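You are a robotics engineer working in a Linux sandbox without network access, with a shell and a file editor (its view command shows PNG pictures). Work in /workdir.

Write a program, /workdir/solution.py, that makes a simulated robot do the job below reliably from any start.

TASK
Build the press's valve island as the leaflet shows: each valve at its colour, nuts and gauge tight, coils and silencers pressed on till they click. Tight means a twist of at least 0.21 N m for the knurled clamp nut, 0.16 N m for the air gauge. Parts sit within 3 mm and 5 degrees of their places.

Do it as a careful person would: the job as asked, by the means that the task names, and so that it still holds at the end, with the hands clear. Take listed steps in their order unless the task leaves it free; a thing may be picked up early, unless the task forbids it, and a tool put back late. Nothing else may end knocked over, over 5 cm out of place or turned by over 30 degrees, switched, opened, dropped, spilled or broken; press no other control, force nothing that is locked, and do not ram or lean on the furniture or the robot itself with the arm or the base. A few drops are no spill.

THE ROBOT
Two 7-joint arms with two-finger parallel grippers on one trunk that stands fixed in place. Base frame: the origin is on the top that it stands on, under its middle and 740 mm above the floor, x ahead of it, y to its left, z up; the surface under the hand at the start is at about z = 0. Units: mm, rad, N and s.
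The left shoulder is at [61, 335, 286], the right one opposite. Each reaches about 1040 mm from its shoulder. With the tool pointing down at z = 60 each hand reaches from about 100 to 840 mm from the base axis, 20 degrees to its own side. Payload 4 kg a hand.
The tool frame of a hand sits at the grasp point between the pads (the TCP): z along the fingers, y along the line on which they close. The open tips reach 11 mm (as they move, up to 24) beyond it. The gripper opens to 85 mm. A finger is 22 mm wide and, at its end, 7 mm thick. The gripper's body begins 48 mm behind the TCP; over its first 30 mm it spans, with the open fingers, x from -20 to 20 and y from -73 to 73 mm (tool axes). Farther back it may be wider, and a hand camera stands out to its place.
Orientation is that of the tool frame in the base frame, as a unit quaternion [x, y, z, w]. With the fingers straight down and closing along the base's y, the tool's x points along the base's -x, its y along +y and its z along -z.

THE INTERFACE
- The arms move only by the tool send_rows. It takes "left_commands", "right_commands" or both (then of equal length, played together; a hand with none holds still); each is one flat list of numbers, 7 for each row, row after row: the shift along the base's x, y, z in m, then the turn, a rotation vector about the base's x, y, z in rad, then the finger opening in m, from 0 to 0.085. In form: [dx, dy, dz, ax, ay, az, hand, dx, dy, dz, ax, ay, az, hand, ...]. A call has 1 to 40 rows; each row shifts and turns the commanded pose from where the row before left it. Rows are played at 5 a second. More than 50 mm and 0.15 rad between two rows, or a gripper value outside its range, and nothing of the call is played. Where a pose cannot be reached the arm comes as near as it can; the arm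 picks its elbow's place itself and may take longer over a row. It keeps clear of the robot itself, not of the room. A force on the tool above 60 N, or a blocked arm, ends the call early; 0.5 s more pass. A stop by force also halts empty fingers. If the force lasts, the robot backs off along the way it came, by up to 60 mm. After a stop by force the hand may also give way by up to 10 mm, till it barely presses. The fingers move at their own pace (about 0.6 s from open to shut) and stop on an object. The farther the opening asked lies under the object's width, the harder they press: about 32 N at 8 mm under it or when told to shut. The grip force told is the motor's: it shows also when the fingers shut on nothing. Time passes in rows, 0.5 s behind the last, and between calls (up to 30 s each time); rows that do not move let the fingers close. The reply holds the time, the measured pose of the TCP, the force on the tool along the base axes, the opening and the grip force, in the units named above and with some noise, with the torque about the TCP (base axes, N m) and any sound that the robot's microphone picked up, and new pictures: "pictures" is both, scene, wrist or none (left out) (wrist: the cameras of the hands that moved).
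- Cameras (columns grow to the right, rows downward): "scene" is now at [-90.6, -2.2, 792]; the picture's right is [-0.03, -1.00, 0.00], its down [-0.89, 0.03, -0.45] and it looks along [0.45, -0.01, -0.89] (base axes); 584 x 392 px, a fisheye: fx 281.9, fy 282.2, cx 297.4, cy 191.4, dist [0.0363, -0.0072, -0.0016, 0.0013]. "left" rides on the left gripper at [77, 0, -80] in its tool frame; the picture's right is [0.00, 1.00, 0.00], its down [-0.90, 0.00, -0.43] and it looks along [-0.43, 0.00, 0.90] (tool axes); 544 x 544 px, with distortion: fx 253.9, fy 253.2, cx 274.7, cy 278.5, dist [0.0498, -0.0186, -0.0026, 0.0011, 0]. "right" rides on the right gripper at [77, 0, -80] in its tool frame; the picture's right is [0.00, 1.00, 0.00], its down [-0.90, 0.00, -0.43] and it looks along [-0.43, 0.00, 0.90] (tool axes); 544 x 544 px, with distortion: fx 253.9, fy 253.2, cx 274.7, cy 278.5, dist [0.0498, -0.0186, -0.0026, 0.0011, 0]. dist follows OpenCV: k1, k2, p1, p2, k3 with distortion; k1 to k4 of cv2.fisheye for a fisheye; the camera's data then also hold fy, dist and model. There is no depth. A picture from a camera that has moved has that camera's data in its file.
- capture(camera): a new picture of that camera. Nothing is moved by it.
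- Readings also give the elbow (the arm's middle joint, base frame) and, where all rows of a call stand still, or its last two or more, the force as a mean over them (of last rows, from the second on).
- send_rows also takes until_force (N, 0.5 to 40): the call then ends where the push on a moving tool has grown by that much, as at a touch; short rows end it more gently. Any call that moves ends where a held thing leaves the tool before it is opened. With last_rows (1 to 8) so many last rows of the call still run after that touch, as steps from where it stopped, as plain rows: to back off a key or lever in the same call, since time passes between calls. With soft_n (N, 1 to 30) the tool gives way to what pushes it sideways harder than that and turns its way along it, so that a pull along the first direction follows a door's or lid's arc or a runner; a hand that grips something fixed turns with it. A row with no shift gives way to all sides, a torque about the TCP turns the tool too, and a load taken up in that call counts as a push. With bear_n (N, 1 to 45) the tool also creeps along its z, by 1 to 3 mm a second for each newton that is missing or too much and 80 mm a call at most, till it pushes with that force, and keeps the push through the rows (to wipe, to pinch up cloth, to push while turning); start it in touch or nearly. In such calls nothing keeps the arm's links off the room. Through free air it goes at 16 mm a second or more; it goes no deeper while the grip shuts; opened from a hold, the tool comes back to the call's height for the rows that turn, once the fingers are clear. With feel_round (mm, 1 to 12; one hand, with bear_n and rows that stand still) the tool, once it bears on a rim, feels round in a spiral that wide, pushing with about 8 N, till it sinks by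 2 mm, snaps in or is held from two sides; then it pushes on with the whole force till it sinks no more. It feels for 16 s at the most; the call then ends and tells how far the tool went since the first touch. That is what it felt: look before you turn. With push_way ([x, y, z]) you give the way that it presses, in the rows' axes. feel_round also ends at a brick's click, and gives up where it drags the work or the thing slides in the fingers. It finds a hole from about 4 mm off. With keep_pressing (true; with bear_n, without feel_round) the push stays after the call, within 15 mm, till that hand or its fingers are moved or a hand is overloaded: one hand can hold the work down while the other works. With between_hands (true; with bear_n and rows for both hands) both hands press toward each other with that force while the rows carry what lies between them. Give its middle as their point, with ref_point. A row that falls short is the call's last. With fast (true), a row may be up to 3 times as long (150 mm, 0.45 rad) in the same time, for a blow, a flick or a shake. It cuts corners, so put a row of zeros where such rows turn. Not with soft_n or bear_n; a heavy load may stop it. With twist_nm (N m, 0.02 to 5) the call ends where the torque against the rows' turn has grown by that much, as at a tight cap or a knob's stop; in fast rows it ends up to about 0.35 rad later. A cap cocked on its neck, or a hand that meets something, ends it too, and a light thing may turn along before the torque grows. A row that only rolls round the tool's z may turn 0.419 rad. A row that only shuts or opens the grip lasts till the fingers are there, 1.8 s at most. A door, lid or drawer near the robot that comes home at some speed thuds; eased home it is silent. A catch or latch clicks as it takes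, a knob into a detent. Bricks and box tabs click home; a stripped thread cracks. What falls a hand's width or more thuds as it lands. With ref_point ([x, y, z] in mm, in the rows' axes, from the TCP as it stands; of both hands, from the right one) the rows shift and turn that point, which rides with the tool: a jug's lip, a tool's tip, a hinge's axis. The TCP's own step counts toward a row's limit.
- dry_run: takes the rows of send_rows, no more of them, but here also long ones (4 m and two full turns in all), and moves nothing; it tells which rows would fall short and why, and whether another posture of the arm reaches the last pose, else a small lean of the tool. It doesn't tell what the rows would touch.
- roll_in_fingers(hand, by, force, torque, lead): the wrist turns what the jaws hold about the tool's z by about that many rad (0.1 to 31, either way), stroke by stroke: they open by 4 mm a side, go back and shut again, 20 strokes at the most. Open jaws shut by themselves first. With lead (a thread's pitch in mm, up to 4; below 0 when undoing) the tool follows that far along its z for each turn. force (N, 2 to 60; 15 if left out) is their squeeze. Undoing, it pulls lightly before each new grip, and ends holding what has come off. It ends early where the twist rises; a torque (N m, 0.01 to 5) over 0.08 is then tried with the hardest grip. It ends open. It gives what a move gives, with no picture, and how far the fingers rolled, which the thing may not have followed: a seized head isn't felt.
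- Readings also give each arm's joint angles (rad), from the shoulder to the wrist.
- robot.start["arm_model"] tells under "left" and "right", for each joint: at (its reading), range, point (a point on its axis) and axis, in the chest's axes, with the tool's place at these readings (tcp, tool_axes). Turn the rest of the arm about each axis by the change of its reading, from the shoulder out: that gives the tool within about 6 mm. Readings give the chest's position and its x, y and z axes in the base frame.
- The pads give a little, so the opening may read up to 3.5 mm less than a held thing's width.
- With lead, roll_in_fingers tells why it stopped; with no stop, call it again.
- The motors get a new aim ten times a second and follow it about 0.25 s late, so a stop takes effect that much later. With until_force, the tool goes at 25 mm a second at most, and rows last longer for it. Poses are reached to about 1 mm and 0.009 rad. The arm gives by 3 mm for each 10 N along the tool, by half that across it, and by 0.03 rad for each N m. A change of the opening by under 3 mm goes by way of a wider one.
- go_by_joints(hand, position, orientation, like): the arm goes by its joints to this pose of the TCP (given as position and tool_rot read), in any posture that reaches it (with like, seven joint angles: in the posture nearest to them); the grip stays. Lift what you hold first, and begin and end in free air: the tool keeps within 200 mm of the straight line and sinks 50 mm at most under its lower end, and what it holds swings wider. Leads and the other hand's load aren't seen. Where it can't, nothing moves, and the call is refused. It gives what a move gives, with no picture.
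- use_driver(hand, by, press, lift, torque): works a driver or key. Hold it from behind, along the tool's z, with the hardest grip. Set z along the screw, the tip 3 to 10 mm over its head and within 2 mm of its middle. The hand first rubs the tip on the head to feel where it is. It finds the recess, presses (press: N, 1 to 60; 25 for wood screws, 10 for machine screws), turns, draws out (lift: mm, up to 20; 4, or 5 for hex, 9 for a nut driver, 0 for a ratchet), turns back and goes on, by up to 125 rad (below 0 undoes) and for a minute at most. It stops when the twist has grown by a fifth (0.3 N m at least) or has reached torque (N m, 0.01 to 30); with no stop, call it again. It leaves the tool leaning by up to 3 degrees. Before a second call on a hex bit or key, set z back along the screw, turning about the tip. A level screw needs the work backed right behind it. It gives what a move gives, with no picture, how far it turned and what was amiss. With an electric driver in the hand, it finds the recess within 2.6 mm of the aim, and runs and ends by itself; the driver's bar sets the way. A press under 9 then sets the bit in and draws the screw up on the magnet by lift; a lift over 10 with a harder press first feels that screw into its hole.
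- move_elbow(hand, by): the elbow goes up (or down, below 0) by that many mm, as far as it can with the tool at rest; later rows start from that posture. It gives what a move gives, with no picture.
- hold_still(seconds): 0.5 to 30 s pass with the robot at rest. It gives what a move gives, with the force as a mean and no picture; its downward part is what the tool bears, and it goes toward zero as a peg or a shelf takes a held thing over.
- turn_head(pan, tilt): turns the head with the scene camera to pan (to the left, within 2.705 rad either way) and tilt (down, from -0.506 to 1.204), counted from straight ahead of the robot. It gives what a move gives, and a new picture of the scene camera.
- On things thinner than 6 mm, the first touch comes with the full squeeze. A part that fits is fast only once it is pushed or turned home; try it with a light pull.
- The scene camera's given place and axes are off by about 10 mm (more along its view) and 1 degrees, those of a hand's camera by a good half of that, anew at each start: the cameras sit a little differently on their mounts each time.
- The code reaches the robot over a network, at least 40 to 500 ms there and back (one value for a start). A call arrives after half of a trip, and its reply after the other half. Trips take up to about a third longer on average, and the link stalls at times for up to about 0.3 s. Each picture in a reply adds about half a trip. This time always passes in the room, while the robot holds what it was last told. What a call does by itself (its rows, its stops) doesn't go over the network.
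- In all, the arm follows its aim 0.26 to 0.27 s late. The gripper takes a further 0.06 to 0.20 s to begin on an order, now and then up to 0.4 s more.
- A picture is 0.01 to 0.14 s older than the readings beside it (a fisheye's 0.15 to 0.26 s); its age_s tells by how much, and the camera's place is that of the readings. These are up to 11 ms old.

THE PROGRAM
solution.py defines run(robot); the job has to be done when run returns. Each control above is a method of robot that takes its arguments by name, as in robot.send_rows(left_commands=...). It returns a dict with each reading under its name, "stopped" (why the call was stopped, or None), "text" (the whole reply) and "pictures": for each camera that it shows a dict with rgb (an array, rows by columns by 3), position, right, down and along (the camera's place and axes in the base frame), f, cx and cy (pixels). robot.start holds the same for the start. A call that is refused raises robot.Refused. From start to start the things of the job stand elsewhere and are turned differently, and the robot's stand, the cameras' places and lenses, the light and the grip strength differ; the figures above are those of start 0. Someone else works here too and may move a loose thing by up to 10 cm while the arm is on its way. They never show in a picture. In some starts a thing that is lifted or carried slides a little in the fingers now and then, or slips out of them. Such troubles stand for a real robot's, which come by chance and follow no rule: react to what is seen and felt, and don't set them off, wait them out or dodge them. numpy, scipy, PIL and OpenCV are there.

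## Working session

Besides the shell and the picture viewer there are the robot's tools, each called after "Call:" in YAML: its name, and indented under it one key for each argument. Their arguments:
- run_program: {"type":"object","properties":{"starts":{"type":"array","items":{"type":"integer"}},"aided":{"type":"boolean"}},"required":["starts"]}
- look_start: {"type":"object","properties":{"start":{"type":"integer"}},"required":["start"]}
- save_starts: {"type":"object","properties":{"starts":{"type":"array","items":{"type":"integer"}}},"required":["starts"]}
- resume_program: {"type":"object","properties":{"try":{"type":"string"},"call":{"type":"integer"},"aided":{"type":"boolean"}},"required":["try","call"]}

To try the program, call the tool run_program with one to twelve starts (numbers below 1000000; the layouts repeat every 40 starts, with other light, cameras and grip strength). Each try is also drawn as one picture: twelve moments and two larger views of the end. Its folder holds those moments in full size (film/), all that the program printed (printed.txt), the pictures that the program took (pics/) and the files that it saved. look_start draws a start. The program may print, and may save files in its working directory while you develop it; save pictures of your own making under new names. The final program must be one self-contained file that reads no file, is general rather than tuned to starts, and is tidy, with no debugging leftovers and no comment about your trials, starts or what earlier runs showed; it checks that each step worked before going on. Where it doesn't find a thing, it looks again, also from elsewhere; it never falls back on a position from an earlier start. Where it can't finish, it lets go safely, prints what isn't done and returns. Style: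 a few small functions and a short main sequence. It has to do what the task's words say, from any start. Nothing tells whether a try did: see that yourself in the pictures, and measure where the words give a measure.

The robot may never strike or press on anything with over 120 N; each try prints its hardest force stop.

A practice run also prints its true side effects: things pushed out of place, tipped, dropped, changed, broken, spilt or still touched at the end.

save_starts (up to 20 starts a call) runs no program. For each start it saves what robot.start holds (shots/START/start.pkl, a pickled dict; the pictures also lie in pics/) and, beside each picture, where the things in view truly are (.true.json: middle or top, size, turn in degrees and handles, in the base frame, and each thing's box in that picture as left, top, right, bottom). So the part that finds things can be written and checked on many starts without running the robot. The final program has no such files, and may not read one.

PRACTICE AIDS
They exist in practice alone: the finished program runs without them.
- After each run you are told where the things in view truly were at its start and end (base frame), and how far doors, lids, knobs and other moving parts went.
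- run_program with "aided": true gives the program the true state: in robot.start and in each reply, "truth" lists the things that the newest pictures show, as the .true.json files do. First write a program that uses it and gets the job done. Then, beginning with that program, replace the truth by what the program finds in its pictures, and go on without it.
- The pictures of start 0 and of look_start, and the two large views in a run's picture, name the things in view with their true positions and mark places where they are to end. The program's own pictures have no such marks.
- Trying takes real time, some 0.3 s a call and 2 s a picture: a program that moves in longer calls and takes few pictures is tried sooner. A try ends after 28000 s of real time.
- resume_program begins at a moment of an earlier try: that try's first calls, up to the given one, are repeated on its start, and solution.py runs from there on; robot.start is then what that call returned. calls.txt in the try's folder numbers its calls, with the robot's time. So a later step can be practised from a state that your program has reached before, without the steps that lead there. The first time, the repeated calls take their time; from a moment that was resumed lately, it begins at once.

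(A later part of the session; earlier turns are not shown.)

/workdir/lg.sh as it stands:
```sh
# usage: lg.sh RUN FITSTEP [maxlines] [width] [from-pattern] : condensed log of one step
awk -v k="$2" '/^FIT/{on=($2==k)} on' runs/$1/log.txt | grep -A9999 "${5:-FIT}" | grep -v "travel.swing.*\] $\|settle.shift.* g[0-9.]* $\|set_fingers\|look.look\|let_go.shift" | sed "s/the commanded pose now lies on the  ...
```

Call:
run_program:
  starts: [40,42,43,47,49,51,56,57,62,66,67,69]

```text
start 40: the program ran to its end; ended at 1719 s after 504 calls; force stops 0; side effects: none; picture: runs/022_start40/film.png
truly, at the start (base frame, mm): throttle plate middle [263.0, 316.0, 6.0], turned -120.0 degrees; blue valve middle [598.0, 169.0, 24.0], turned 31.0 degrees; throttle plate middle [69.0, 162.0, 6.0], turned 31.0 degrees; red valve middle [396.0, 25.0, 24.0], turned -24.0 degrees; throttle plate middle [339.0, 332.0, 6.0], turned 149.0 degrees; green valve middle [338.0, 171.0, 24.0], turned -129.0 degrees; throttle plate middle [239.0, 401.0, 6.0], turned 44.0 degrees; yellow valve middle [413.0, 184.0, 24.0], turned 170.0 degrees; black clamp bar middle [474.0, 216.0, 5.0], turned -92.0 degrees; black coil middle [234.0, -362.0, 16.0], turned 75.0 degrees; black coil middle [251.0, -415.0, 16.0], turned -66.0 degrees; knurled clamp nut middle [447.0, -262.0, 7.0], turned 178.0 degrees; white silencer middle [388.0, -366.0, 24.0], turned 134.0 degrees; knurled clamp nut middle [458.0, -322.0, 7.0], turned 167.0 degrees; white silencer middle [304.0, -479.0, 24.0], turned -115.0 degrees; air gauge middle [355.0, -485.0, 28.0], turned -90.0 degrees
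truly, at the end (base frame, mm): blue valve middle [275.0, -40.0, 70.0], turned -90.0 degrees; red valve middle [276.0, -80.0, 70.0], turned -90.0 degrees; throttle plate middle [276.0, -80.0, 40.0], turned 90.0 degrees; green valve middle [275.0, -120.0, 70.0], turned -90.0 degrees; throttle plate middle [275.0, -120.0, 40.0], turned -90.0 degrees; yellow valve middle [275.0, -160.0, 70.0], turned -90.0 degrees; black clamp bar middle [261.0, -99.0, 79.0], turned 90.0 degrees; black coil middle [290.0, -80.0, 90.0], turned 135.0 degrees; black coil middle [289.0, -40.0, 90.0], turned -36.0 degrees; black coil middle [289.0, -160.0, 90.0], turned 119.0 degrees; black coil middle [289.0, -120.0, 90.0], turned -91.0 degrees; knurled clamp nut middle [261.0, -200.0, 91.0], turned 144.0 degrees; white silencer middle [250.0, -258.0, 60.0], turned 164.0 degrees; knurled clamp nut middle [261.0, 0.0, 91.0], turned -61.0 degrees; white silencer middle [300.0, -258.0, 60.0], turned -27.0 degrees; air gauge middle [275.0, 55.0, 54.0], turned -83.0 degrees
The valve island is built.
twist air gauge 4:0.26
twist clamp nut 4:0.10 17:0.13 31:0.15 50:-0.02 58:0.10 75:0.04 81:0.04 96:0.09
twist clamp nut 9:0.06 26:-0.29 37:-0.10 48:-0.26 58:-0.07 71:0.06 80:0.01 90:-0.04
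18 fitted ['2:#96 no hand can get there', '14:#367 no hand can get there', '15:#403 no hand can get there']
sim 1719 s, real 2534 s, cpu 225 s, calls 504

start 42: the program ran to its end; ended at 1644 s after 478 calls; force stops 0; side effects: none; picture: runs/022_start42/film.png
truly, at the start (base frame, mm): throttle plate middle [480.0, 518.0, 6.0], turned -75.0 degrees; blue valve middle [345.0, 360.0, 24.0], turned -173.0 degrees; throttle plate middle [457.0, 40.0, 6.0], turned 77.0 degrees; red valve middle [432.0, 147.0, 24.0], turned 163.0 degrees; throttle plate middle [546.0, 195.0, 6.0], turned -55.0 degrees; green valve middle [368.0, 439.0, 24.0], turned -96.0 degrees; throttle plate middle [193.0, 400.0, 6.0], turned -81.0 degrees; yellow valve middle [397.0, 230.0, 24.0], turned 156.0 degrees; black clamp bar middle [295.0, 506.0, 5.0], turned 86.0 degrees; black coil middle [142.0, -208.0, 16.0], turned 39.0 degrees; black coil middle [208.0, -297.0, 16.0], turned 111.0 degrees; black coil middle [203.0, -375.0, 16.0], turned 94.0 degrees; black coil middle [258.0, -462.0, 16.0], turned 8.0 degrees; knurled clamp nut middle [475.0, -84.0, 7.0], turned -35.0 degrees; white silencer middle [355.0, -176.0, 8.0], turned 106.0 degrees; knurled clamp nut middle [566.0, -326.0, 7.0], turned -161.0 degrees
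truly, at the end (base frame, mm): throttle plate middle [275.0, -20.0, 40.0], turned 90.0 degrees; blue valve middle [275.0, 60.0, 70.0], turned -91.0 degrees; red valve middle [275.0, 20.0, 70.0], turned -90.0 degrees; throttle plate middle [275.0, -61.0, 40.0], turned -90.0 degrees; green valve middle [275.0, -20.0, 70.0], turned -90.0 degrees; throttle plate middle [275.0, 20.0, 40.0], turned -90.0 degrees; yellow valve middle [275.0, -60.0, 70.0], turned -89.0 degrees; black clamp bar middle [261.0, 1.0, 79.0], turned -90.0 degrees; black coil middle [289.0, 60.0, 90.0], turned 39.0 degrees; black coil middle [289.0, 20.0, 90.0], turned -114.0 degrees; black coil middle [289.0, -20.0, 90.0], turned 95.0 degrees; black coil middle [289.0, -60.0, 90.0], turned 128.0 degrees; knurled clamp nut middle [261.0, 100.0, 91.0], turned 68.0 degrees; white silencer middle [250.0, -158.0, 60.0], turned -134.0 degrees; knurled clamp nut middle [261.0, -100.0, 91.0], turned -40.0 degrees; white silencer middle [300.0, -158.0, 60.0], turned -90.0 degrees
The valve island is built.
twist air gauge 1:0.21 13:0.28
twist clamp nut 6:0.10 20:-0.04 27:0.06 42:0.02 56:0.07 60:0.03 74:0.01 92:0.04
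twist clamp nut 6:0.26 16:0.12 29:0.11 39:0.18 56:0.20 66:0.19 79:0.17 89:0.17
18 fitted ['3:#112 it has been moved', '11:#297 it does not sit right']
sim 1644 s, real 2382 s, cpu 188 s, calls 478

start 43: the program ran to its end; ended at 1631 s after 437 calls; force stops 0; side effects: none; picture: runs/022_start43/film.png
truly, at the start (base frame, mm): throttle plate middle [403.0, -64.0, 6.0], turned 122.0 degrees; blue valve middle [280.0, 292.0, 24.0], turned 94.0 degrees; throttle plate middle [341.0, 392.0, 6.0], turned -172.0 degrees; red valve middle [374.0, 254.0, 24.0], turned 87.0 degrees; throttle plate middle [93.0, 204.0, 6.0], turned -171.0 degrees; green valve middle [407.0, 401.0, 24.0], turned 28.0 degrees; throttle plate middle [299.0, 495.0, 6.0], turned -168.0 degrees; yellow valve middle [397.0, 311.0, 24.0], turned 115.0 degrees; black clamp bar middle [544.0, 341.0, 5.0], turned 123.0 degrees; black coil middle [185.0, -257.0, 16.0], turned 80.0 degrees; black coil middle [232.0, -351.0, 16.0], turned -108.0 degrees; black coil middle [310.0, -388.0, 16.0], turned 8.0 degrees; black coil middle [260.0, -403.0, 16.0], turned -35.0 degrees; knurled clamp nut middle [389.0, -124.0, 7.0], turned -27.0 degrees; white silencer middle [449.0, -253.0, 24.0], turned -33.0 degrees; knurled clamp nut middle [525.0, -365.0, 7.0], turned -52.0 degrees
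truly, at the end (base frame, mm): throttle plate middle [275.0, 60.0, 40.0], turned 90.0 degrees; blue valve middle [275.0, 61.0, 70.0], turned -90.0 degrees; throttle plate middle [276.0, -59.0, 40.0], turned 90.0 degrees; red valve middle [275.0, 20.0, 70.0], turned -90.0 degrees; throttle plate middle [275.0, 21.0, 40.0], turned 90.0 degrees; green valve middle [275.0, -20.0, 70.0], turned -90.0 degrees; throttle plate middle [276.0, -19.0, 40.0], turned 90.0 degrees; yellow valve middle [275.0, -60.0, 70.0], turned -90.0 degrees; black clamp bar middle [261.0, 0.0, 79.0], turned 90.0 degrees; black coil middle [289.0, 61.0, 90.0], turned 170.0 degrees; black coil middle [289.0, 20.0, 90.0], turned 147.0 degrees; black coil middle [289.0, -60.0, 90.0], turned 53.0 degrees; black coil middle [289.0, -20.0, 90.0], turned -95.0 degrees; knurled clamp nut middle [261.0, 100.0, 91.0], turned 71.0 degrees; white silencer middle [250.0, -158.0, 60.0], turned 13.0 degrees; knurled clamp nut middle [261.0, -100.0, 91.0], turned -79.0 degrees
The valve island is built.
twist air gauge 3:0.26
twist clamp nut 6:0.07 23:0.08 31:0.14 45:0.11 51:0.19 65:0.07 81:0.09 93:0.25
twist clamp nut 6:-0.05 22:-0.21 32:0.03 43:0.02 58:-0.19 69:-0.10 82:-0.11 92:-0.14
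18 fitted []
sim 1631 s, real 2378 s, cpu 186 s, calls 437

start 47: the program ran to its end; ended at 1565 s after 458 calls; force stops 0; side effects: none; picture: runs/022_start47/film.png
truly, at the start (base frame, mm): throttle plate middle [180.0, 253.0, 6.0], turned -110.0 degrees; blue valve middle [411.0, 373.0, 24.0], turned -91.0 degrees; throttle plate middle [425.0, 521.0, 6.0], turned 52.0 degrees; red valve middle [474.0, 169.0, 24.0], turned -24.0 degrees; throttle plate middle [288.0, 295.0, 6.0], turned 8.0 degrees; green valve middle [281.0, 380.0, 24.0], turned 51.0 degrees; throttle plate middle [587.0, 339.0, 6.0], turned -62.0 degrees; yellow valve middle [368.0, 274.0, 24.0], turned -77.0 degrees; black clamp bar middle [442.0, 26.0, 5.0], turned 49.0 degrees; black coil middle [177.0, -232.0, 16.0], turned 61.0 degrees; black coil middle [276.0, -247.0, 16.0], turned 68.0 degrees; black coil middle [189.0, -352.0, 16.0], turned -171.0 degrees; knurled clamp nut middle [413.0, -213.0, 7.0], turned 45.0 degrees; white silencer middle [381.0, -145.0, 24.0], turned 44.0 degrees; knurled clamp nut middle [608.0, -322.0, 7.0], turned 157.0 degrees; white silencer middle [525.0, -267.0, 24.0], turned 168.0 degrees
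truly, at the end (base frame, mm): blue valve middle [276.0, 60.0, 70.0], turned -90.0 degrees; red valve middle [276.0, 20.0, 70.0], turned -90.0 degrees; green valve middle [275.0, -20.0, 70.0], turned -91.0 degrees; yellow valve middle [275.0, -60.0, 70.0], turned -90.0 degrees; black clamp bar middle [261.0, 1.0, 79.0], turned 90.0 degrees; black coil middle [290.0, 20.0, 90.0], turned -179.0 degrees; black coil middle [290.0, 60.0, 90.0], turned 8.0 degrees; black coil middle [289.0, -60.0, 90.0], turned 159.0 degrees; black coil middle [289.0, -20.0, 90.0], turned 144.0 degrees; knurled clamp nut middle [261.0, 100.0, 91.0], turned 166.0 degrees; white silencer middle [250.0, -158.0, 60.0], turned 89.0 degrees; knurled clamp nut middle [261.0, -100.0, 91.0], turned 142.0 degrees; white silencer middle [300.0, -158.0, 60.0], turned -133.0 degrees; air gauge middle [275.0, 155.0, 54.0], turned -6.0 degrees
The valve island is built.
twist air gauge 1:0.26
twist clamp nut 13:0.15 27:-0.08 33:0.06 49:-0.04 59:0.05 75:-0.01 79:-0.06 96:0.07
twist clamp nut 11:0.37
18 fitted ['4:#130 no hand can get there']
sim 1565 s, real 2325 s, cpu 193 s, calls 458

start 49: the program ran to its end; ended at 2078 s after 658 calls; force stops 0; side effects: none; picture: runs/022_start49/film.png
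truly, at the start (base frame, mm): throttle plate middle [98.0, -169.0, 6.0], turned 13.0 degrees; blue valve middle [259.0, 157.0, 24.0], turned 35.0 degrees; throttle plate middle [350.0, -93.0, 6.0], turned -88.0 degrees; red valve middle [261.0, 51.0, 24.0], turned -134.0 degrees; throttle plate middle [78.0, 152.0, 6.0], turned 69.0 degrees; green valve middle [136.0, 279.0, 24.0], turned 166.0 degrees; throttle plate middle [61.0, 70.0, 6.0], turned -91.0 degrees; yellow valve middle [353.0, 147.0, 24.0], turned -81.0 degrees; black clamp bar middle [465.0, 210.0, 5.0], turned 113.0 degrees; black coil middle [129.0, -485.0, 16.0], turned -160.0 degrees; black coil middle [189.0, -440.0, 16.0], turned -5.0 degrees; black coil middle [97.0, -587.0, 16.0], turned -175.0 degrees; black coil middle [328.0, -675.0, 16.0], turned 150.0 degrees; knurled clamp nut middle [384.0, -362.0, 7.0], turned 8.0 degrees; white silencer middle [273.0, -447.0, 8.0], turned -54.0 degrees; knurled clamp nut middle [368.0, -481.0, 7.0], turned 27.0 degrees
truly, at the end (base frame, mm): throttle plate middle [226.0, -180.0, 40.0], turned 90.0 degrees; blue valve middle [226.0, -140.0, 70.0], turned -90.0 degrees; throttle plate middle [226.0, -140.0, 40.0], turned -90.0 degrees; red valve middle [225.0, -180.0, 70.0], turned -90.0 degrees; throttle plate middle [225.0, -220.0, 40.0], turned 90.0 degrees; green valve middle [226.0, -220.0, 70.0], turned -90.0 degrees; throttle plate middle [225.0, -260.0, 40.0], turned 90.0 degrees; yellow valve middle [225.0, -260.0, 70.0], turned -90.0 degrees; black clamp bar middle [212.0, -200.0, 79.0], turned 90.0 degrees; black coil middle [328.0, -675.0, 16.0], turned 150.0 degrees; knurled clamp nut middle [384.0, -362.0, 7.0], turned 8.0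 degrees; white silencer middle [273.0, -447.0, 8.0], turned -54.0 degrees; knurled clamp nut middle [368.0, -481.0, 7.0], turned 27.0 degrees; white silencer middle [272.0, -499.0, 24.0], turned 135.0 degrees; air gauge middle [225.0, -45.0, 54.0], turned -84.0 degrees; leaflet middle [529.0, -184.0, 133.0], turned -88.0 degrees
^^^^^^
RuntimeError: dev: step too slow

10 fitted ['2:#97 no hand can get there', '4:#159 no hand can get there', '5:#193 it slipped out of the fingers', '5:#205 no hand can get there', '7:#263 the robot refused: it found no way there', '7:#268 the hand does not get there', '7:#280 it slipped out of the fingers', '7:#304 no hand can get there', '10:#397 it is not where it seemed to be', '10:#413 it is not where it seemed to be', '10:#429 it is not where it seemed to be', '10:#445 it is not where it seemed to be']
sim 2078 s, real 3074 s, cpu 614 s, calls 649

start 51: the program ran to its end; ended at 1829 s after 516 calls; force stops 0; side effects: none; picture: runs/022_start51/film.png
truly, at the start (base frame, mm): throttle plate middle [190.0, 301.0, 6.0], turned 22.0 degrees; blue valve middle [515.0, 431.0, 24.0], turned 17.0 degrees; throttle plate middle [427.0, 358.0, 6.0], turned -79.0 degrees; red valve middle [289.0, 341.0, 24.0], turned -122.0 degrees; throttle plate middle [367.0, 180.0, 6.0], turned -65.0 degrees; green valve middle [298.0, 536.0, 24.0], turned 91.0 degrees; throttle plate middle [265.0, 410.0, 6.0], turned 173.0 degrees; yellow valve middle [498.0, 270.0, 24.0], turned -110.0 degrees; black clamp bar middle [466.0, 119.0, 5.0], turned 109.0 degrees; black coil middle [281.0, -195.0, 16.0], turned -93.0 degrees; black coil middle [131.0, -271.0, 16.0], turned 154.0 degrees; black coil middle [276.0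, -246.0, 16.0], turned -125.0 degrees; black coil middle [159.0, -336.0, 16.0], turned -7.0 degrees; knurled clamp nut middle [485.0, -135.0, 7.0], turned 34.0 degrees; white silencer middle [366.0, -170.0, 24.0], turned -83.0 degrees; knurled clamp nut middle [473.0, -311.0, 7.0], turned -83.0 degrees
truly, at the end (base frame, mm): throttle plate middle [275.0, 69.0, 40.0], turned 90.0 degrees; blue valve middle [275.0, 110.0, 70.0], turned -90.0 degrees; red valve middle [275.0, 70.0, 70.0], turned -90.0 degrees; throttle plate middle [275.0, 30.0, 40.0], turned 90.0 degrees; green valve middle [276.0, 30.0, 70.0], turned -90.0 degrees; throttle plate middle [276.0, -10.0, 40.0], turned 90.0 degrees; yellow valve middle [274.0, -10.0, 70.0], turned -90.0 degrees; black clamp bar middle [261.0, 50.0, 79.0], turned 90.0 degrees; black coil middle [288.0, -10.0, 90.0], turned -52.0 degrees; black coil middle [290.0, 30.0, 90.0], turned 79.0 degrees; black coil middle [289.0, 110.0, 90.0], turned -126.0 degrees; black coil middle [289.0, 70.0, 90.0], turned -52.0 degrees; knurled clamp nut middle [261.0, 150.0, 91.0], turned 158.0 degrees; white silencer middle [300.0, -108.0, 60.0], turned -113.0 degrees; knurled clamp nut middle [261.0, -50.0, 91.0], turned -19.0 degrees; air gauge middle [275.0, 205.0, 54.0], turned 43.0 degrees
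The valve island is built.
twist air gauge 5:0.23
twist clamp nut 6:0.01 17:-0.07 30:-0.01 46:0.01 48:-0.04 66:-0.03 80:-0.12 92:-0.05
twist clamp nut 8:-0.02 20:-0.02 28:-0.16 41:0.13 51:0.16 68:0.03 75:0.22 89:0.10
18 fitted ['0:#75 it does not sit right', '2:#115 no hand can get there', '7:#224 it slipped out of the fingers', '12:#347 it slipped out of the fingers', '12:#355 it does not sit right', '15:#417 no hand can get there']
sim 1829 s, real 2627 s, cpu 226 s, calls 516

start 56: the program ran to its end; ended at 1654 s after 458 calls; force stops 0; side effects: none; picture: runs/022_start56/film.png
truly, at the start (base frame, mm): throttle plate middle [409.0, -25.0, 6.0], turned 53.0 degrees; blue valve middle [226.0, 339.0, 24.0], turned -65.0 degrees; throttle plate middle [484.0, 290.0, 6.0], turned 116.0 degrees; red valve middle [345.0, 181.0, 24.0], turned -111.0 degrees; throttle plate middle [246.0, 246.0, 6.0], turned -14.0 degrees; green valve middle [176.0, 416.0, 24.0], turned -164.0 degrees; throttle plate middle [56.0, 130.0, 6.0], turned 177.0 degrees; yellow valve middle [371.0, 256.0, 24.0], turned -60.0 degrees; black clamp bar middle [422.0, 416.0, 5.0], turned -174.0 degrees; black coil middle [164.0, -314.0, 16.0], turned 159.0 degrees; black coil middle [242.0, -333.0, 16.0], turned -56.0 degrees; black coil middle [210.0, -449.0, 16.0], turned 46.0 degrees; black coil middle [198.0, -373.0, 16.0], turned 85.0 degrees; knurled clamp nut middle [405.0, -305.0, 7.0], turned -162.0 degrees; white silencer middle [356.0, -278.0, 24.0], turned 15.0 degrees; knurled clamp nut middle [371.0, -359.0, 7.0], turned 59.0 degrees
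truly, at the end (base frame, mm): throttle plate middle [225.0, -30.0, 40.0], turned 90.0 degrees; blue valve middle [225.0, 10.0, 70.0], turned -89.0 degrees; throttle plate middle [225.0, -111.0, 40.0], turned 90.0 degrees; red valve middle [225.0, -30.0, 70.0], turned -90.0 degrees; throttle plate middle [225.0, 10.0, 40.0], turned 90.0 degrees; green valve middle [225.0, -70.0, 70.0], turned -90.0 degrees; throttle plate middle [224.0, -70.0, 40.0], turned -91.0 degrees; yellow valve middle [225.0, -110.0, 70.0], turned -91.0 degrees; black clamp bar middle [212.0, -50.0, 79.0], turned 90.0 degrees; black coil middle [239.0, -30.0, 90.0], turned 99.0 degrees; black coil middle [239.0, 10.0, 90.0], turned 19.0 degrees; black coil middle [239.0, -110.0, 90.0], turned 122.0 degrees; black coil middle [239.0, -70.0, 90.0], turned -5.0 degrees; knurled clamp nut middle [211.0, 50.0, 91.0], turned -147.0 degrees; white silencer middle [250.0, -208.0, 60.0], turned 45.0 degrees; knurled clamp nut middle [211.0, -150.0, 91.0], turned 84.0 degrees
The valve island is built.
twist air gauge 2:0.22 12:0.29
twist clamp nut 7:0.30
twist clamp nut 6:0.27 17:0.12 30:0.17 44:0.26 56:0.05 66:0.28 77:0.25 84:0.13
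18 fitted ['7:#188 no hand can get there', '11:#286 it has been moved']
sim 1654 s, real 2423 s, cpu 203 s, calls 458

start 57: the program ran to its end; ended at 2275 s after 584 calls; force stops 0; side effects: none; picture: runs/022_start57/film.png
truly, at the start (base frame, mm): throttle plate middle [540.0, 502.0, 6.0], turned 45.0 degrees; blue valve middle [378.0, 444.0, 24.0], turned -27.0 degrees; throttle plate middle [383.0, 127.0, 6.0], turned 3.0 degrees; red valve middle [424.0, 239.0, 24.0], turned 178.0 degrees; throttle plate middle [142.0, 47.0, 6.0], turned -50.0 degrees; green valve middle [502.0, 373.0, 24.0], turned 100.0 degrees; throttle plate middle [169.0, 352.0, 6.0], turned -147.0 degrees; yellow valve middle [417.0, 321.0, 24.0], turned -149.0 degrees; black clamp bar middle [304.0, 410.0, 5.0], turned -85.0 degrees; black coil middle [376.0, -160.0, 16.0], turned 76.0 degrees; black coil middle [113.0, -260.0, 16.0], turned 65.0 degrees; black coil middle [77.0, -161.0, 16.0], turned 101.0 degrees; black coil middle [319.0, -419.0, 16.0], turned -121.0 degrees; knurled clamp nut middle [544.0, -183.0, 7.0], turned 46.0 degrees; white silencer middle [400.0, -210.0, 8.0], turned 86.0 degrees; knurled clamp nut middle [483.0, -206.0, 7.0], turned 151.0 degrees
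truly, at the end (base frame, mm): blue valve middle [274.0, 110.0, 70.0], turned -89.0 degrees; red valve middle [275.0, 70.0, 70.0], turned -90.0 degrees; green valve middle [276.0, 30.0, 70.0], turned -89.0 degrees; throttle plate middle [274.0, -10.0, 40.0], turned 90.0 degrees; yellow valve middle [275.0, -10.0, 70.0], turned -91.0 degrees; black clamp bar middle [262.0, 50.0, 79.0], turned -90.0 degrees; black coil middle [288.0, 110.0, 90.0], turned 151.0 degrees; black coil middle [289.0, -11.0, 90.0], turned -39.0 degrees; black coil middle [290.0, 30.0, 90.0], turned -171.0 degrees; black coil middle [289.0, 70.0, 90.0], turned -60.0 degrees; knurled clamp nut middle [261.0, -50.0, 91.0], turned 30.0 degrees; white silencer middle [250.0, -108.0, 60.0], turned 51.0 degrees; knurled clamp nut middle [261.0, 150.0, 91.0], turned -142.0 degrees; white silencer middle [300.0, -108.0, 60.0], turned -132.0 degrees; air gauge middle [275.0, 205.0, 54.0], turned -148.0 degrees
The valve island is built.
twist air gauge 10:0.21 19:0.25
twist clamp nut 8:0.11 24:0.14 31:0.08 46:0.09 61:0.10 68:0.08 83:0.10 96:0.05
twist clamp nut 8:-0.11 16:-0.07 31:0.03 43:-0.17 51:0.00 66:-0.14 78:-0.05 93:-0.21
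18 fitted ['0:#76 it does not sit right', '4:#154 the robot refused: it found no way there', '4:#157 the robot refused: it found no way there', '4:#161 the robot refused: it found no way there', '4:#171 no hand can get there', '11:#345 it does not sit right', '11:#354 it does not sit right', '14:#410 no hand can get there', '17:#501 it has turned in the fingers']
sim 2275 s, real 3200 s, cpu 231 s, calls 574

start 62: the program ran to its end; ended at 2788 s after 769 calls; force stops 2, the hardest at 69 N; side effects: none; picture: runs/022_start62/film.png
truly, at the start (base frame, mm): throttle plate middle [321.0, 417.0, 6.0], turned 8.0 degrees; blue valve middle [507.0, 489.0, 24.0], turned 101.0 degrees; red valve middle [366.0, 296.0, 24.0], turned -116.0 degrees; throttle plate middle [566.0, 337.0, 6.0], turned -41.0 degrees; green valve middle [402.0, 579.0, 24.0], turned 66.0 degrees; throttle plate middle [109.0, 218.0, 6.0], turned 115.0 degrees; yellow valve middle [415.0, 350.0, 24.0], turned 93.0 degrees; black clamp bar middle [149.0, 428.0, 5.0], turned 6.0 degrees; black coil middle [190.0, -190.0, 16.0], turned -10.0 degrees; black coil middle [115.0, -246.0, 16.0], turned 142.0 degrees; black coil middle [234.0, -230.0, 16.0], turned -125.0 degrees; black coil middle [176.0, -354.0, 16.0], turned -46.0 degrees; knurled clamp nut middle [391.0, -124.0, 7.0], turned 48.0 degrees; white silencer middle [416.0, -236.0, 24.0], turned -91.0 degrees; knurled clamp nut middle [460.0, -301.0, 7.0], turned 33.0 degrees; white silencer middle [355.0, -270.0, 28.0], turned -90.0 degrees
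truly, at the end (base frame, mm): blue valve middle [274.0, 110.0, 70.0], turned -90.0 degrees; red valve middle [275.0, 70.0, 70.0], turned -90.0 degrees; green valve middle [275.0, 31.0, 70.0], turned -90.0 degrees; yellow valve middle [275.0, -10.0, 70.0], turned -90.0 degrees; black clamp bar middle [261.0, 51.0, 79.0], turned -90.0 degrees; black coil middle [224.0, -156.0, 19.0], turned 20.0 degrees; black coil middle [289.0, 30.0, 90.0], turned 171.0 degrees; black coil middle [288.0, 110.0, 90.0], turned 55.0 degrees; black coil middle [289.0, 71.0, 90.0], turned 59.0 degrees; knurled clamp nut middle [261.0, 150.0, 91.0], turned 90.0 degrees; white silencer middle [416.0, -236.0, 24.0], turned -91.0 degrees; knurled clamp nut middle [261.0, -50.0, 91.0], turned 81.0 degrees; air gauge middle [275.0, 205.0, 54.0], turned 5.0 degrees
^^^^^^
RuntimeError: dev: step too slow

15 fitted ['9:#236 it slipped out of the fingers', '9:#248 no hand can get there', '9:#276 it does not sit right', '12:#359 it slipped out of the fingers', '12:#367 it does not sit right', '12:#386 the robot refused: it found no way there', '15:#524 it is not where it seemed to be', '15:#550 the robot refused: it found no way there', '15:#559 the robot refused: it found no way there', '15:#601 there is none to be seen', '15:#619 the arm stopped on its way', '15:#648 the robot refused: it found no way there']
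sim 2788 s, real 3689 s, cpu 423 s, calls 754

start 66: the program ran to its end; ended at 1691 s after 466 calls; force stops 0; side effects: none; picture: runs/022_start66/film.png
truly, at the start (base frame, mm): throttle plate middle [455.0, 51.0, 6.0], turned 0.0 degrees; blue valve middle [560.0, 344.0, 24.0], turned -124.0 degrees; throttle plate middle [178.0, 406.0, 6.0], turned -167.0 degrees; red valve middle [412.0, 182.0, 24.0], turned -104.0 degrees; throttle plate middle [296.0, 259.0, 6.0], turned -11.0 degrees; green valve middle [435.0, 385.0, 24.0], turned -82.0 degrees; throttle plate middle [218.0, 267.0, 6.0], turned 41.0 degrees; yellow valve middle [405.0, 270.0, 24.0], turned 49.0 degrees; black clamp bar middle [495.0, 263.0, 5.0], turned -89.0 degrees; black coil middle [161.0, -233.0, 16.0], turned 63.0 degrees; black coil middle [288.0, -369.0, 16.0], turned 174.0 degrees; black coil middle [161.0, -375.0, 16.0], turned 139.0 degrees; knurled clamp nut middle [557.0, -272.0, 7.0], turned -38.0 degrees; white silencer middle [386.0, -227.0, 24.0], turned 28.0 degrees; knurled clamp nut middle [435.0, -256.0, 7.0], turned -123.0 degrees; white silencer middle [285.0, -296.0, 24.0], turned 155.0 degrees
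truly, at the end (base frame, mm): blue valve middle [275.0, 10.0, 70.0], turned -90.0 degrees; throttle plate middle [275.0, -110.0, 40.0], turned 90.0 degrees; red valve middle [275.0, -30.0, 70.0], turned -90.0 degrees; green valve middle [275.0, -70.0, 70.0], turned -90.0 degrees; yellow valve middle [275.0, -109.0, 70.0], turned -90.0 degrees; black clamp bar middle [261.0, -50.0, 79.0], turned 90.0 degrees; black coil middle [289.0, 10.0, 90.0], turned 137.0 degrees; black coil middle [289.0, -30.0, 90.0], turned -171.0 degrees; black coil middle [289.0, -70.0, 90.0], turned -161.0 degrees; black coil middle [289.0, -110.0, 90.0], turned -174.0 degrees; knurled clamp nut middle [261.0, -150.0, 91.0], turned 9.0 degrees; white silencer middle [300.0, -208.0, 60.0], turned 13.0 degrees; knurled clamp nut middle [261.0, 50.0, 91.0], turned 147.0 degrees; white silencer middle [250.0, -208.0, 60.0], turned -175.0 degrees; air gauge middle [275.0, 105.0, 54.0], turned 22.0 degrees
The valve island is built.
twist air gauge 1:0.26
twist clamp nut 10:-0.02 18:-0.19 28:0.08 37:-0.06 53:0.04 63:0.09 73:0.07 83:0.25
twist clamp nut 8:-0.17 20:-0.14 34:-0.06 47:0.01 59:-0.33
18 fitted ['2:#94 no hand can get there', '4:#142 no hand can get there']
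sim 1691 s, real 2461 s, cpu 197 s, calls 466

start 67: the program ran to its end; ended at 2005 s after 569 calls; force stops 0; side effects: none; picture: runs/022_start67/film.png
truly, at the start (base frame, mm): throttle plate middle [165.0, 308.0, 6.0], turned -150.0 degrees; blue valve middle [439.0, 439.0, 24.0], turned -70.0 degrees; throttle plate middle [459.0, 162.0, 6.0], turned 9.0 degrees; red valve middle [393.0, 297.0, 24.0], turned -33.0 degrees; throttle plate middle [266.0, 569.0, 6.0], turned -114.0 degrees; green valve middle [203.0, 488.0, 24.0], turned -54.0 degrees; yellow valve middle [335.0, 419.0, 24.0], turned -111.0 degrees; black clamp bar middle [574.0, 387.0, 5.0], turned 135.0 degrees; black coil middle [121.0, -59.0, 16.0], turned -48.0 degrees; black coil middle [171.0, -249.0, 16.0], turned -116.0 degrees; black coil middle [268.0, -211.0, 16.0], turned -132.0 degrees; black coil middle [241.0, -434.0, 16.0], turned -74.0 degrees; knurled clamp nut middle [414.0, -160.0, 7.0], turned 58.0 degrees; white silencer middle [215.0, -245.0, 24.0], turned -77.0 degrees; knurled clamp nut middle [479.0, -285.0, 7.0], turned -90.0 degrees; white silencer middle [302.0, -268.0, 8.0], turned -85.0 degrees
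truly, at the end (base frame, mm): throttle plate middle [275.0, -11.0, 40.0], turned 90.0 degrees; blue valve middle [276.0, 110.0, 70.0], turned -91.0 degrees; throttle plate middle [274.0, 110.0, 40.0], turned 90.0 degrees; red valve middle [275.0, 70.0, 70.0], turned -90.0 degrees; throttle plate middle [276.0, 69.0, 40.0], turned 90.0 degrees; green valve middle [275.0, 30.0, 70.0], turned -90.0 degrees; throttle plate middle [274.0, 30.0, 40.0], turned 91.0 degrees; yellow valve middle [276.0, -10.0, 70.0], turned -90.0 degrees; black clamp bar middle [262.0, 51.0, 79.0], turned 90.0 degrees; black coil middle [290.0, 109.0, 90.0], turned -18.0 degrees; black coil middle [288.0, 30.0, 90.0], turned -27.0 degrees; black coil middle [289.0, 70.0, 90.0], turned -117.0 degrees; black coil middle [290.0, -10.0, 90.0], turned 0.0 degrees; knurled clamp nut middle [261.0, 150.0, 91.0], turned 150.0 degrees; white silencer middle [300.0, -108.0, 60.0], turned -62.0 degrees; knurled clamp nut middle [261.0, -50.0, 91.0], turned -104.0 degrees
The valve island is built.
twist air gauge 4:0.17 14:0.26
twist clamp nut 10:0.06 16:0.15 30:0.07 43:0.01 54:0.24 67:0.12 80:0.23 92:0.09
twist clamp nut 4:0.18 14:0.20 25:0.20 35:0.29 53:0.32
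18 fitted ['3:#118 it has been moved', '4:#158 the hand does not get there', '4:#170 no hand can get there', '9:#288 no hand can get there', '9:#305 no hand can get there', '17:#500 no hand can get there']
sim 2005 s, real 2778 s, cpu 236 s, calls 569

start 69: the program ran to its end; ended at 2410 s after 681 calls; force stops 0; side effects: none; picture: runs/022_start69/film.png
truly, at the start (base frame, mm): throttle plate middle [429.0, 157.0, 6.0], turned 1.0 degrees; blue valve middle [547.0, 421.0, 24.0], turned -147.0 degrees; throttle plate middle [174.0, 186.0, 6.0], turned -29.0 degrees; red valve middle [303.0, 383.0, 24.0], turned -91.0 degrees; throttle plate middle [187.0, 284.0, 6.0], turned 9.0 degrees; green valve middle [309.0, 458.0, 24.0], turned 97.0 degrees; throttle plate middle [110.0, 470.0, 6.0], turned 88.0 degrees; yellow valve middle [441.0, 391.0, 24.0], turned -169.0 degrees; black clamp bar middle [361.0, 270.0, 5.0], turned -5.0 degrees; black coil middle [206.0, -184.0, 16.0], turned 43.0 degrees; black coil middle [240.0, -281.0, 16.0], turned -135.0 degrees; black coil middle [177.0, -288.0, 16.0], turned -74.0 degrees; black coil middle [260.0, -345.0, 16.0], turned -25.0 degrees; knurled clamp nut middle [552.0, -170.0, 7.0], turned -145.0 degrees; white silencer middle [331.0, -116.0, 28.0], turned -51.0 degrees; knurled clamp nut middle [458.0, -319.0, 7.0], turned -136.0 degrees
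truly, at the end (base frame, mm): throttle plate middle [274.0, 70.0, 40.0], turned -90.0 degrees; blue valve middle [275.0, 110.0, 70.0], turned -90.0 degrees; red valve middle [275.0, 70.0, 70.0], turned -89.0 degrees; throttle plate middle [275.0, 31.0, 40.0], turned -90.0 degrees; green valve middle [275.0, 30.0, 70.0], turned -90.0 degrees; throttle plate middle [276.0, -10.0, 40.0], turned -90.0 degrees; yellow valve middle [275.0, -10.0, 70.0], turned -90.0 degrees; black clamp bar middle [262.0, 51.0, 79.0], turned -90.0 degrees; black coil middle [289.0, 110.0, 90.0], turned -3.0 degrees; black coil middle [289.0, 70.0, 90.0], turned -45.0 degrees; black coil middle [289.0, 30.0, 90.0], turned -105.0 degrees; black coil middle [289.0, -10.0, 90.0], turned -116.0 degrees; knurled clamp nut middle [261.0, -50.0, 91.0], turned -131.0 degrees; white silencer middle [300.0, -108.0, 60.0], turned -50.0 degrees; knurled clamp nut middle [261.0, 150.0, 91.0], turned -37.0 degrees; white silencer middle [401.0, -200.0, 8.0], turned -87.0 degrees
^^^^^^
RuntimeError: dev: step too slow

17 fitted ['4:#128 no hand can get there', '17:#397 it lies the other way round', '17:#412 it lies the other way round', '17:#426 it lies the other way round', '17:#440 it lies the other way round', '17:#454 it lies the other way round', '17:#468 it lies the other way round', '17:#507 the robot refused: it found no way there', '17:#520 the robot refused: it found no way there', '17:#545 it lies the other way round', '17:#559 it lies the other way round', '17:#573 it lies the other way round']
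sim 2410 s, real 3164 s, cpu 331 s, calls 674
```

```bash
cd /workdir && sh lg.sh 022_start57 10 30 230; echo; sh lg.sh 022_start57 11 70 230 | grep -v "^ seen\|^ plan" | tail -42
```

```text
FIT 10 clamp nut call 283 t 904
 plan clamp nut (482.9 -206.1 0.1 y0 t0) q0.87 left w 28 (482.9 -206.1 27.5 y-165 t-0)
 seen coil 375,-160 t0 q0.95; nut 482,-205 t0 q0.99; silencer 400,-210 t89 q0.88; nut 543,-183 t0 q1.00
 plan clamp nut (483.0 -205.8 0.1 y0 t0) q0.99 left w 28 (483.0 -205.8 27.5 y-165 t-0)
 exam (482.8 -205.8 0.1 y0 t0) q0.97 moved [-0.2, -0.0, 0.0]
   #291 930s l rise.shift n5  (482.4 -205.1 152.6 y-165 t-0) F[-1, -1, -1] g27.1 
 held (260.8 150.0 125.0 y-15 t0) q0.96 in hand [0.1, -0.0, 20.7]
   #296 942s l push_home.shift n13 until=4 (261.1 150.2 119.1 y180 t-0) F[1, 0, -1] g27.1 TOUCH
 held (261.1 150.2 91.4 y-15 t0) q1.00 in hand [0.1, -0.0, 20.7]
   #298 992s l screw_home.screw n0 by=10.0  (261.0 149.7 118.1 y147 t-1) F[0, 0, 0] g41.6 ['fingers rolled: 10.001', 'strokes: 5']
   #300 1040s l screw_home.screw n0 by=10.0  (260.8 149.8 114.6 y114 t-0) F[0, -1, 0] g41.5 ['fingers rolled: 10.001', 'strokes: 4']
   #301 1086s l screw_home.screw n0 by=10.0  (260.8 150.2 113.6 y81 t-1) F[1, 0, 0] g41.5 ['fingers rolled: 10.001', 'strokes: 4']
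   #303 1101s l screw_home.screw n0 by=1.1615991236107488  (261.5 150.8 113.0 y71 t-0) F[0, -1, 0] g41.5 ['fingers rolled: 1.169', 'strokes: 2']
   #305 1104s l rise.shift n2  (260.1 151.1 149.0 y71 t-0) F[0, 1, 0] g38.3 
 onseat [0.1, -0.0, 1.6]

FIT 11 clamp nut call 306 t 1105
 exam (544.5 -183.3 0.1 y0 t0) q0.97 moved [-0.1, 0.0, 0.0]
   #317 1153s r rise.shift n5  (545.1 -183.4 152.9 y-90 t-0) F[0, 0, -1] g26.6 
 held (260.8 -49.9 125.0 y15 t0) q0.98 in hand [0.1, -0.0, 19.2]
   #324 1165s r push_home.shift n13 until=4 (261.1 -49.6 117.5 y-75 t-0) F[1, 0, 0] g26.6 TOUCH
 held (261.3 -49.7 91.2 y15 t0) q0.97 in hand [0.1, -0.1, 19.3]
   #326 1213s r screw_home.screw n0 by=10.0  (261.3 -49.3 114.9 y-109 t-1) F[0, 0, 0] g41.2 ['fingers rolled: 10.001', 'strokes: 4']
   #328 1260s r screw_home.screw n0 by=10.0  (261.2 -49.9 113.7 y-142 t-1) F[0, 0, 0] g41.2 ['fingers rolled: 10.001', 'strokes: 4']
   #329 1317s r screw_home.screw n0 by=10.0  (261.0 -49.9 111.5 y5 t-1) F[0, 0, 0] g41.2 ['fingers rolled: 10.001', 'strokes: 5']
   #331 1374s r screw_home.screw n0 by=10.0  (261.2 -50.0 108.4 y-150 t-1) F[0, 0, 0] g40.8 ['fingers rolled: 10.001', 'strokes: 7']
   #333 1440s r screw_home.screw n0 by=10.0  (260.9 -49.9 108.5 y-72 t-0) F[1, 0, -1] g42.3 ['fingers rolled: 7.662', 'strokes: 6']
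   #335 1482s r screw_home.screw n0 by=4.107446931159802  (261.1 -50.4 111.3 y-88 t-0) F[0, 0, 0] g42.0  torque asked for['fingers rolled: 2.618', 'strokes: 5']
   #337 1485s r rise.shift n2  (260.8 -50.9 150.5 y-88 t-0) F[0, 0, 0] g37.9 
 onseat [0.2, 0.0, -0.4]
```

```bash
cd /workdir && tail -50 runs/022_start57/log.txt | cut -c1-170
```

```text
   #526 2186s r settle.shift n1 until=5 (266.2 -111.9 99.6 y-15 t-30) F[-2, 0, 0] g15.4 
   #527 2189s r push_home.shift n14 until=4 (265.2 -112.0 81.2 y-15 t-30) F[2, 1, -3] g15.4 the commanded pose now lies on the row's line, as far along as the tool got['h
   #528 2191s r open.set_fingers n3  (264.3 -112.0 82.3 y-15 t-30) F[0, 0, 0] g26.5 
   #529 2192s r let_go.shift n2  (271.9 -115.0 95.0 y-15 t-30) F[1, 0, 0] g26.5 
   #530 2193s r rise.shift n2  (272.8 -113.9 153.1 y-15 t-30) F[1, 1, 0] g26.5 
   #531 2195s r open.set_fingers n3  (272.7 -113.8 152.6 y-15 t-30) F[0, 0, 0] g84.8 
   #532 2198s r travel.swing n0  (239.9 -108.3 139.7 y0 t-0) F[0, 1, 0] g84.8 q[0.9, 0.2, -0.0, 2.3, -0.0, 0.7, -0.9] 
   #533 2199s r look.look n2  (240.2 -108.3 139.7 y0 t-0) F[1, -1, 0] g84.8  PIC
 onseat [-0.0, -0.1, -1.0]
   #534 2201s r open.set_fingers n3  (240.2 -108.3 139.7 y0 t-0) F[0, 0, 0] g50.0 
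   #535 2205s r travel.swing n0  (275.0 205.0 148.2 y60 t-0) F[1, 0, 0] g50.0 q[1.2, 0.8, -0.0, 1.2, 0.0, 1.1, -0.1] 
   #536 2208s r settle.shift n14 until=5 (275.6 205.9 78.5 y60 t-0) F[0, 0, 0] g50.0 
   #537 2209s r settle.shift n1 until=5 (274.6 204.1 80.9 y60 t-0) F[1, 0, 0] g50.0 
   #538 2211s r grip.set_fingers n3  (274.5 204.0 80.8 y60 t-0) F[1, 0, -1] g39.7 
   #539 2212s r  n4  (274.5 204.0 80.8 y60 t-0) F[-1, 1, 0] g39.7 
   #540 2214s r  n4  (274.4 204.0 80.8 y60 t-0) F[0, 0, 0] g39.7 
   #541 2215s r  n4  (274.5 204.1 80.8 y59 t-0) F[-2, -1, 1] g39.7 
   #542 2217s r open.set_fingers n3  (275.4 204.0 80.7 y59 t-0) F[0, 0, 0] g49.9 
   #543 2218s r rise.shift n3  (274.3 203.8 149.3 y59 t-0) F[-1, 0, 1] g49.9 
   #544 2220s r open.set_fingers n3  (274.3 203.7 148.9 y59 t-0) F[0, 0, 0] g37.4 
   #545 2222s r travel.swing n0  (260.5 149.8 149.7 y75 t-0) F[0, 0, 0] g37.4 q[1.2, 0.6, -0.0, 1.5, 0.0, 1.0, 0.1] 
   #546 2224s r settle.shift n8 until=5 (260.7 150.4 110.7 y75 t-0) F[0, 0, 0] g37.4 
   #547 2226s r grip.set_fingers n3  (261.1 150.3 110.8 y75 t-0) F[0, 0, 1] g27.6 
   #548 2227s r  n4  (261.1 150.3 110.8 y75 t-0) F[2, -1, 1] g27.6 
   #549 2229s r  n4  (261.1 150.3 110.8 y75 t-0) F[1, 0, 0] g27.6 
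   #550 2230s r  n4  (261.1 150.3 110.8 y74 t-0) F[1, 1, 0] g28.0 
   #551 2232s r  n4  (261.1 150.3 110.8 y74 t-0) F[0, 1, 0] g28.0 
   #552 2233s r  n4  (261.2 150.3 110.7 y73 t-0) F[0, 0, 0] g28.0 
   #553 2235s r  n4  (261.1 150.4 110.6 y72 t-0) F[1, 0, 0] g28.0 
   #554 2236s r  n4  (261.1 150.4 110.6 y71 t-0) F[1, 3, 0] g28.0 
   #555 2238s r  n4  (261.1 150.1 110.6 y71 t-0) F[1, 4, 0] g28.0 
   #556 2240s r  n4  (261.0 150.2 110.6 y70 t-0) F[1, 0, -3] g28.0 
   #557 2242s r open.set_fingers n3  (260.9 150.2 111.5 y70 t-0) F[0, -1, 0] g38.0 
   #558 2244s r rise.shift n2  (261.5 149.4 149.1 y70 t-0) F[0, 0, 0] g38.0 
   #559 2246s r travel.swing n0  (261.2 -49.9 149.9 y30 t-0) F[-1, 0, 0] g38.0 q[0.9, 0.3, 0.0, 2.1, -0.0, 0.8, -0.4] 
   #560 2249s r settle.shift n8 until=5 (261.5 -50.4 111.0 y30 t-0) F[0, 0, 0] g38.0 
   #561 2250s r grip.set_fingers n3  (261.5 -49.8 111.5 y30 t-0) F[-2, 1, 0] g27.8 
   #562 2252s r  n4  (261.5 -49.8 111.5 y30 t-0) F[-1, 2, 1] g27.8 
   #563 2254s r  n4  (261.5 -49.9 111.5 y30 t-0) F[0, 1, 0] g27.8 
   #564 2255s r  n4  (261.4 -49.8 111.5 y29 t-0) F[-1, 0, 0] g27.8 
   #565 2257s r  n4  (261.5 -49.8 111.4 y28 t-0) F[-1, -1, 3] g27.8 
   #566 2258s r  n4  (261.5 -49.8 111.4 y28 t-0) F[0, 0, 0] g27.8 
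   #567 2260s r  n4  (261.5 -49.8 111.4 y27 t-0) F[0, 0, 0] g27.8 
   #568 2261s r  n4  (261.5 -49.8 111.4 y26 t-0) F[0, 0, -1] g27.8 
   #569 2263s r  n4  (261.4 -49.9 111.4 y26 t-0) F[0, 3, 0] g27.8 
   #570 2264s r  n4  (261.3 -49.9 111.4 y25 t-0) F[0, 1, 0] g27.8 
   #571 2266s r open.set_fingers n3  (261.3 -50.0 111.3 y25 t-0) F[-1, 0, 0] g38.1 
   #572 2267s r rise.shift n2  (260.5 -50.8 149.5 y25 t-0) F[0, 0, -1] g38.1 
   #573 2271s r travel.swing n0  (412.6 -379.1 239.9 y22 t-0) F[0, 0, 1] g38.1 q[-0.1, 0.2, 0.1, 1.9, -0.0, 1.1, 0.5] 
   #574 2275s r travel.swing n0  (176.1 -650.0 339.8 y20 t-0) F[0, 0, -1] g38.1 q[-1.2, 0.1, 0.1, 1.7, -0.0, 1.4, 1.6] 
```

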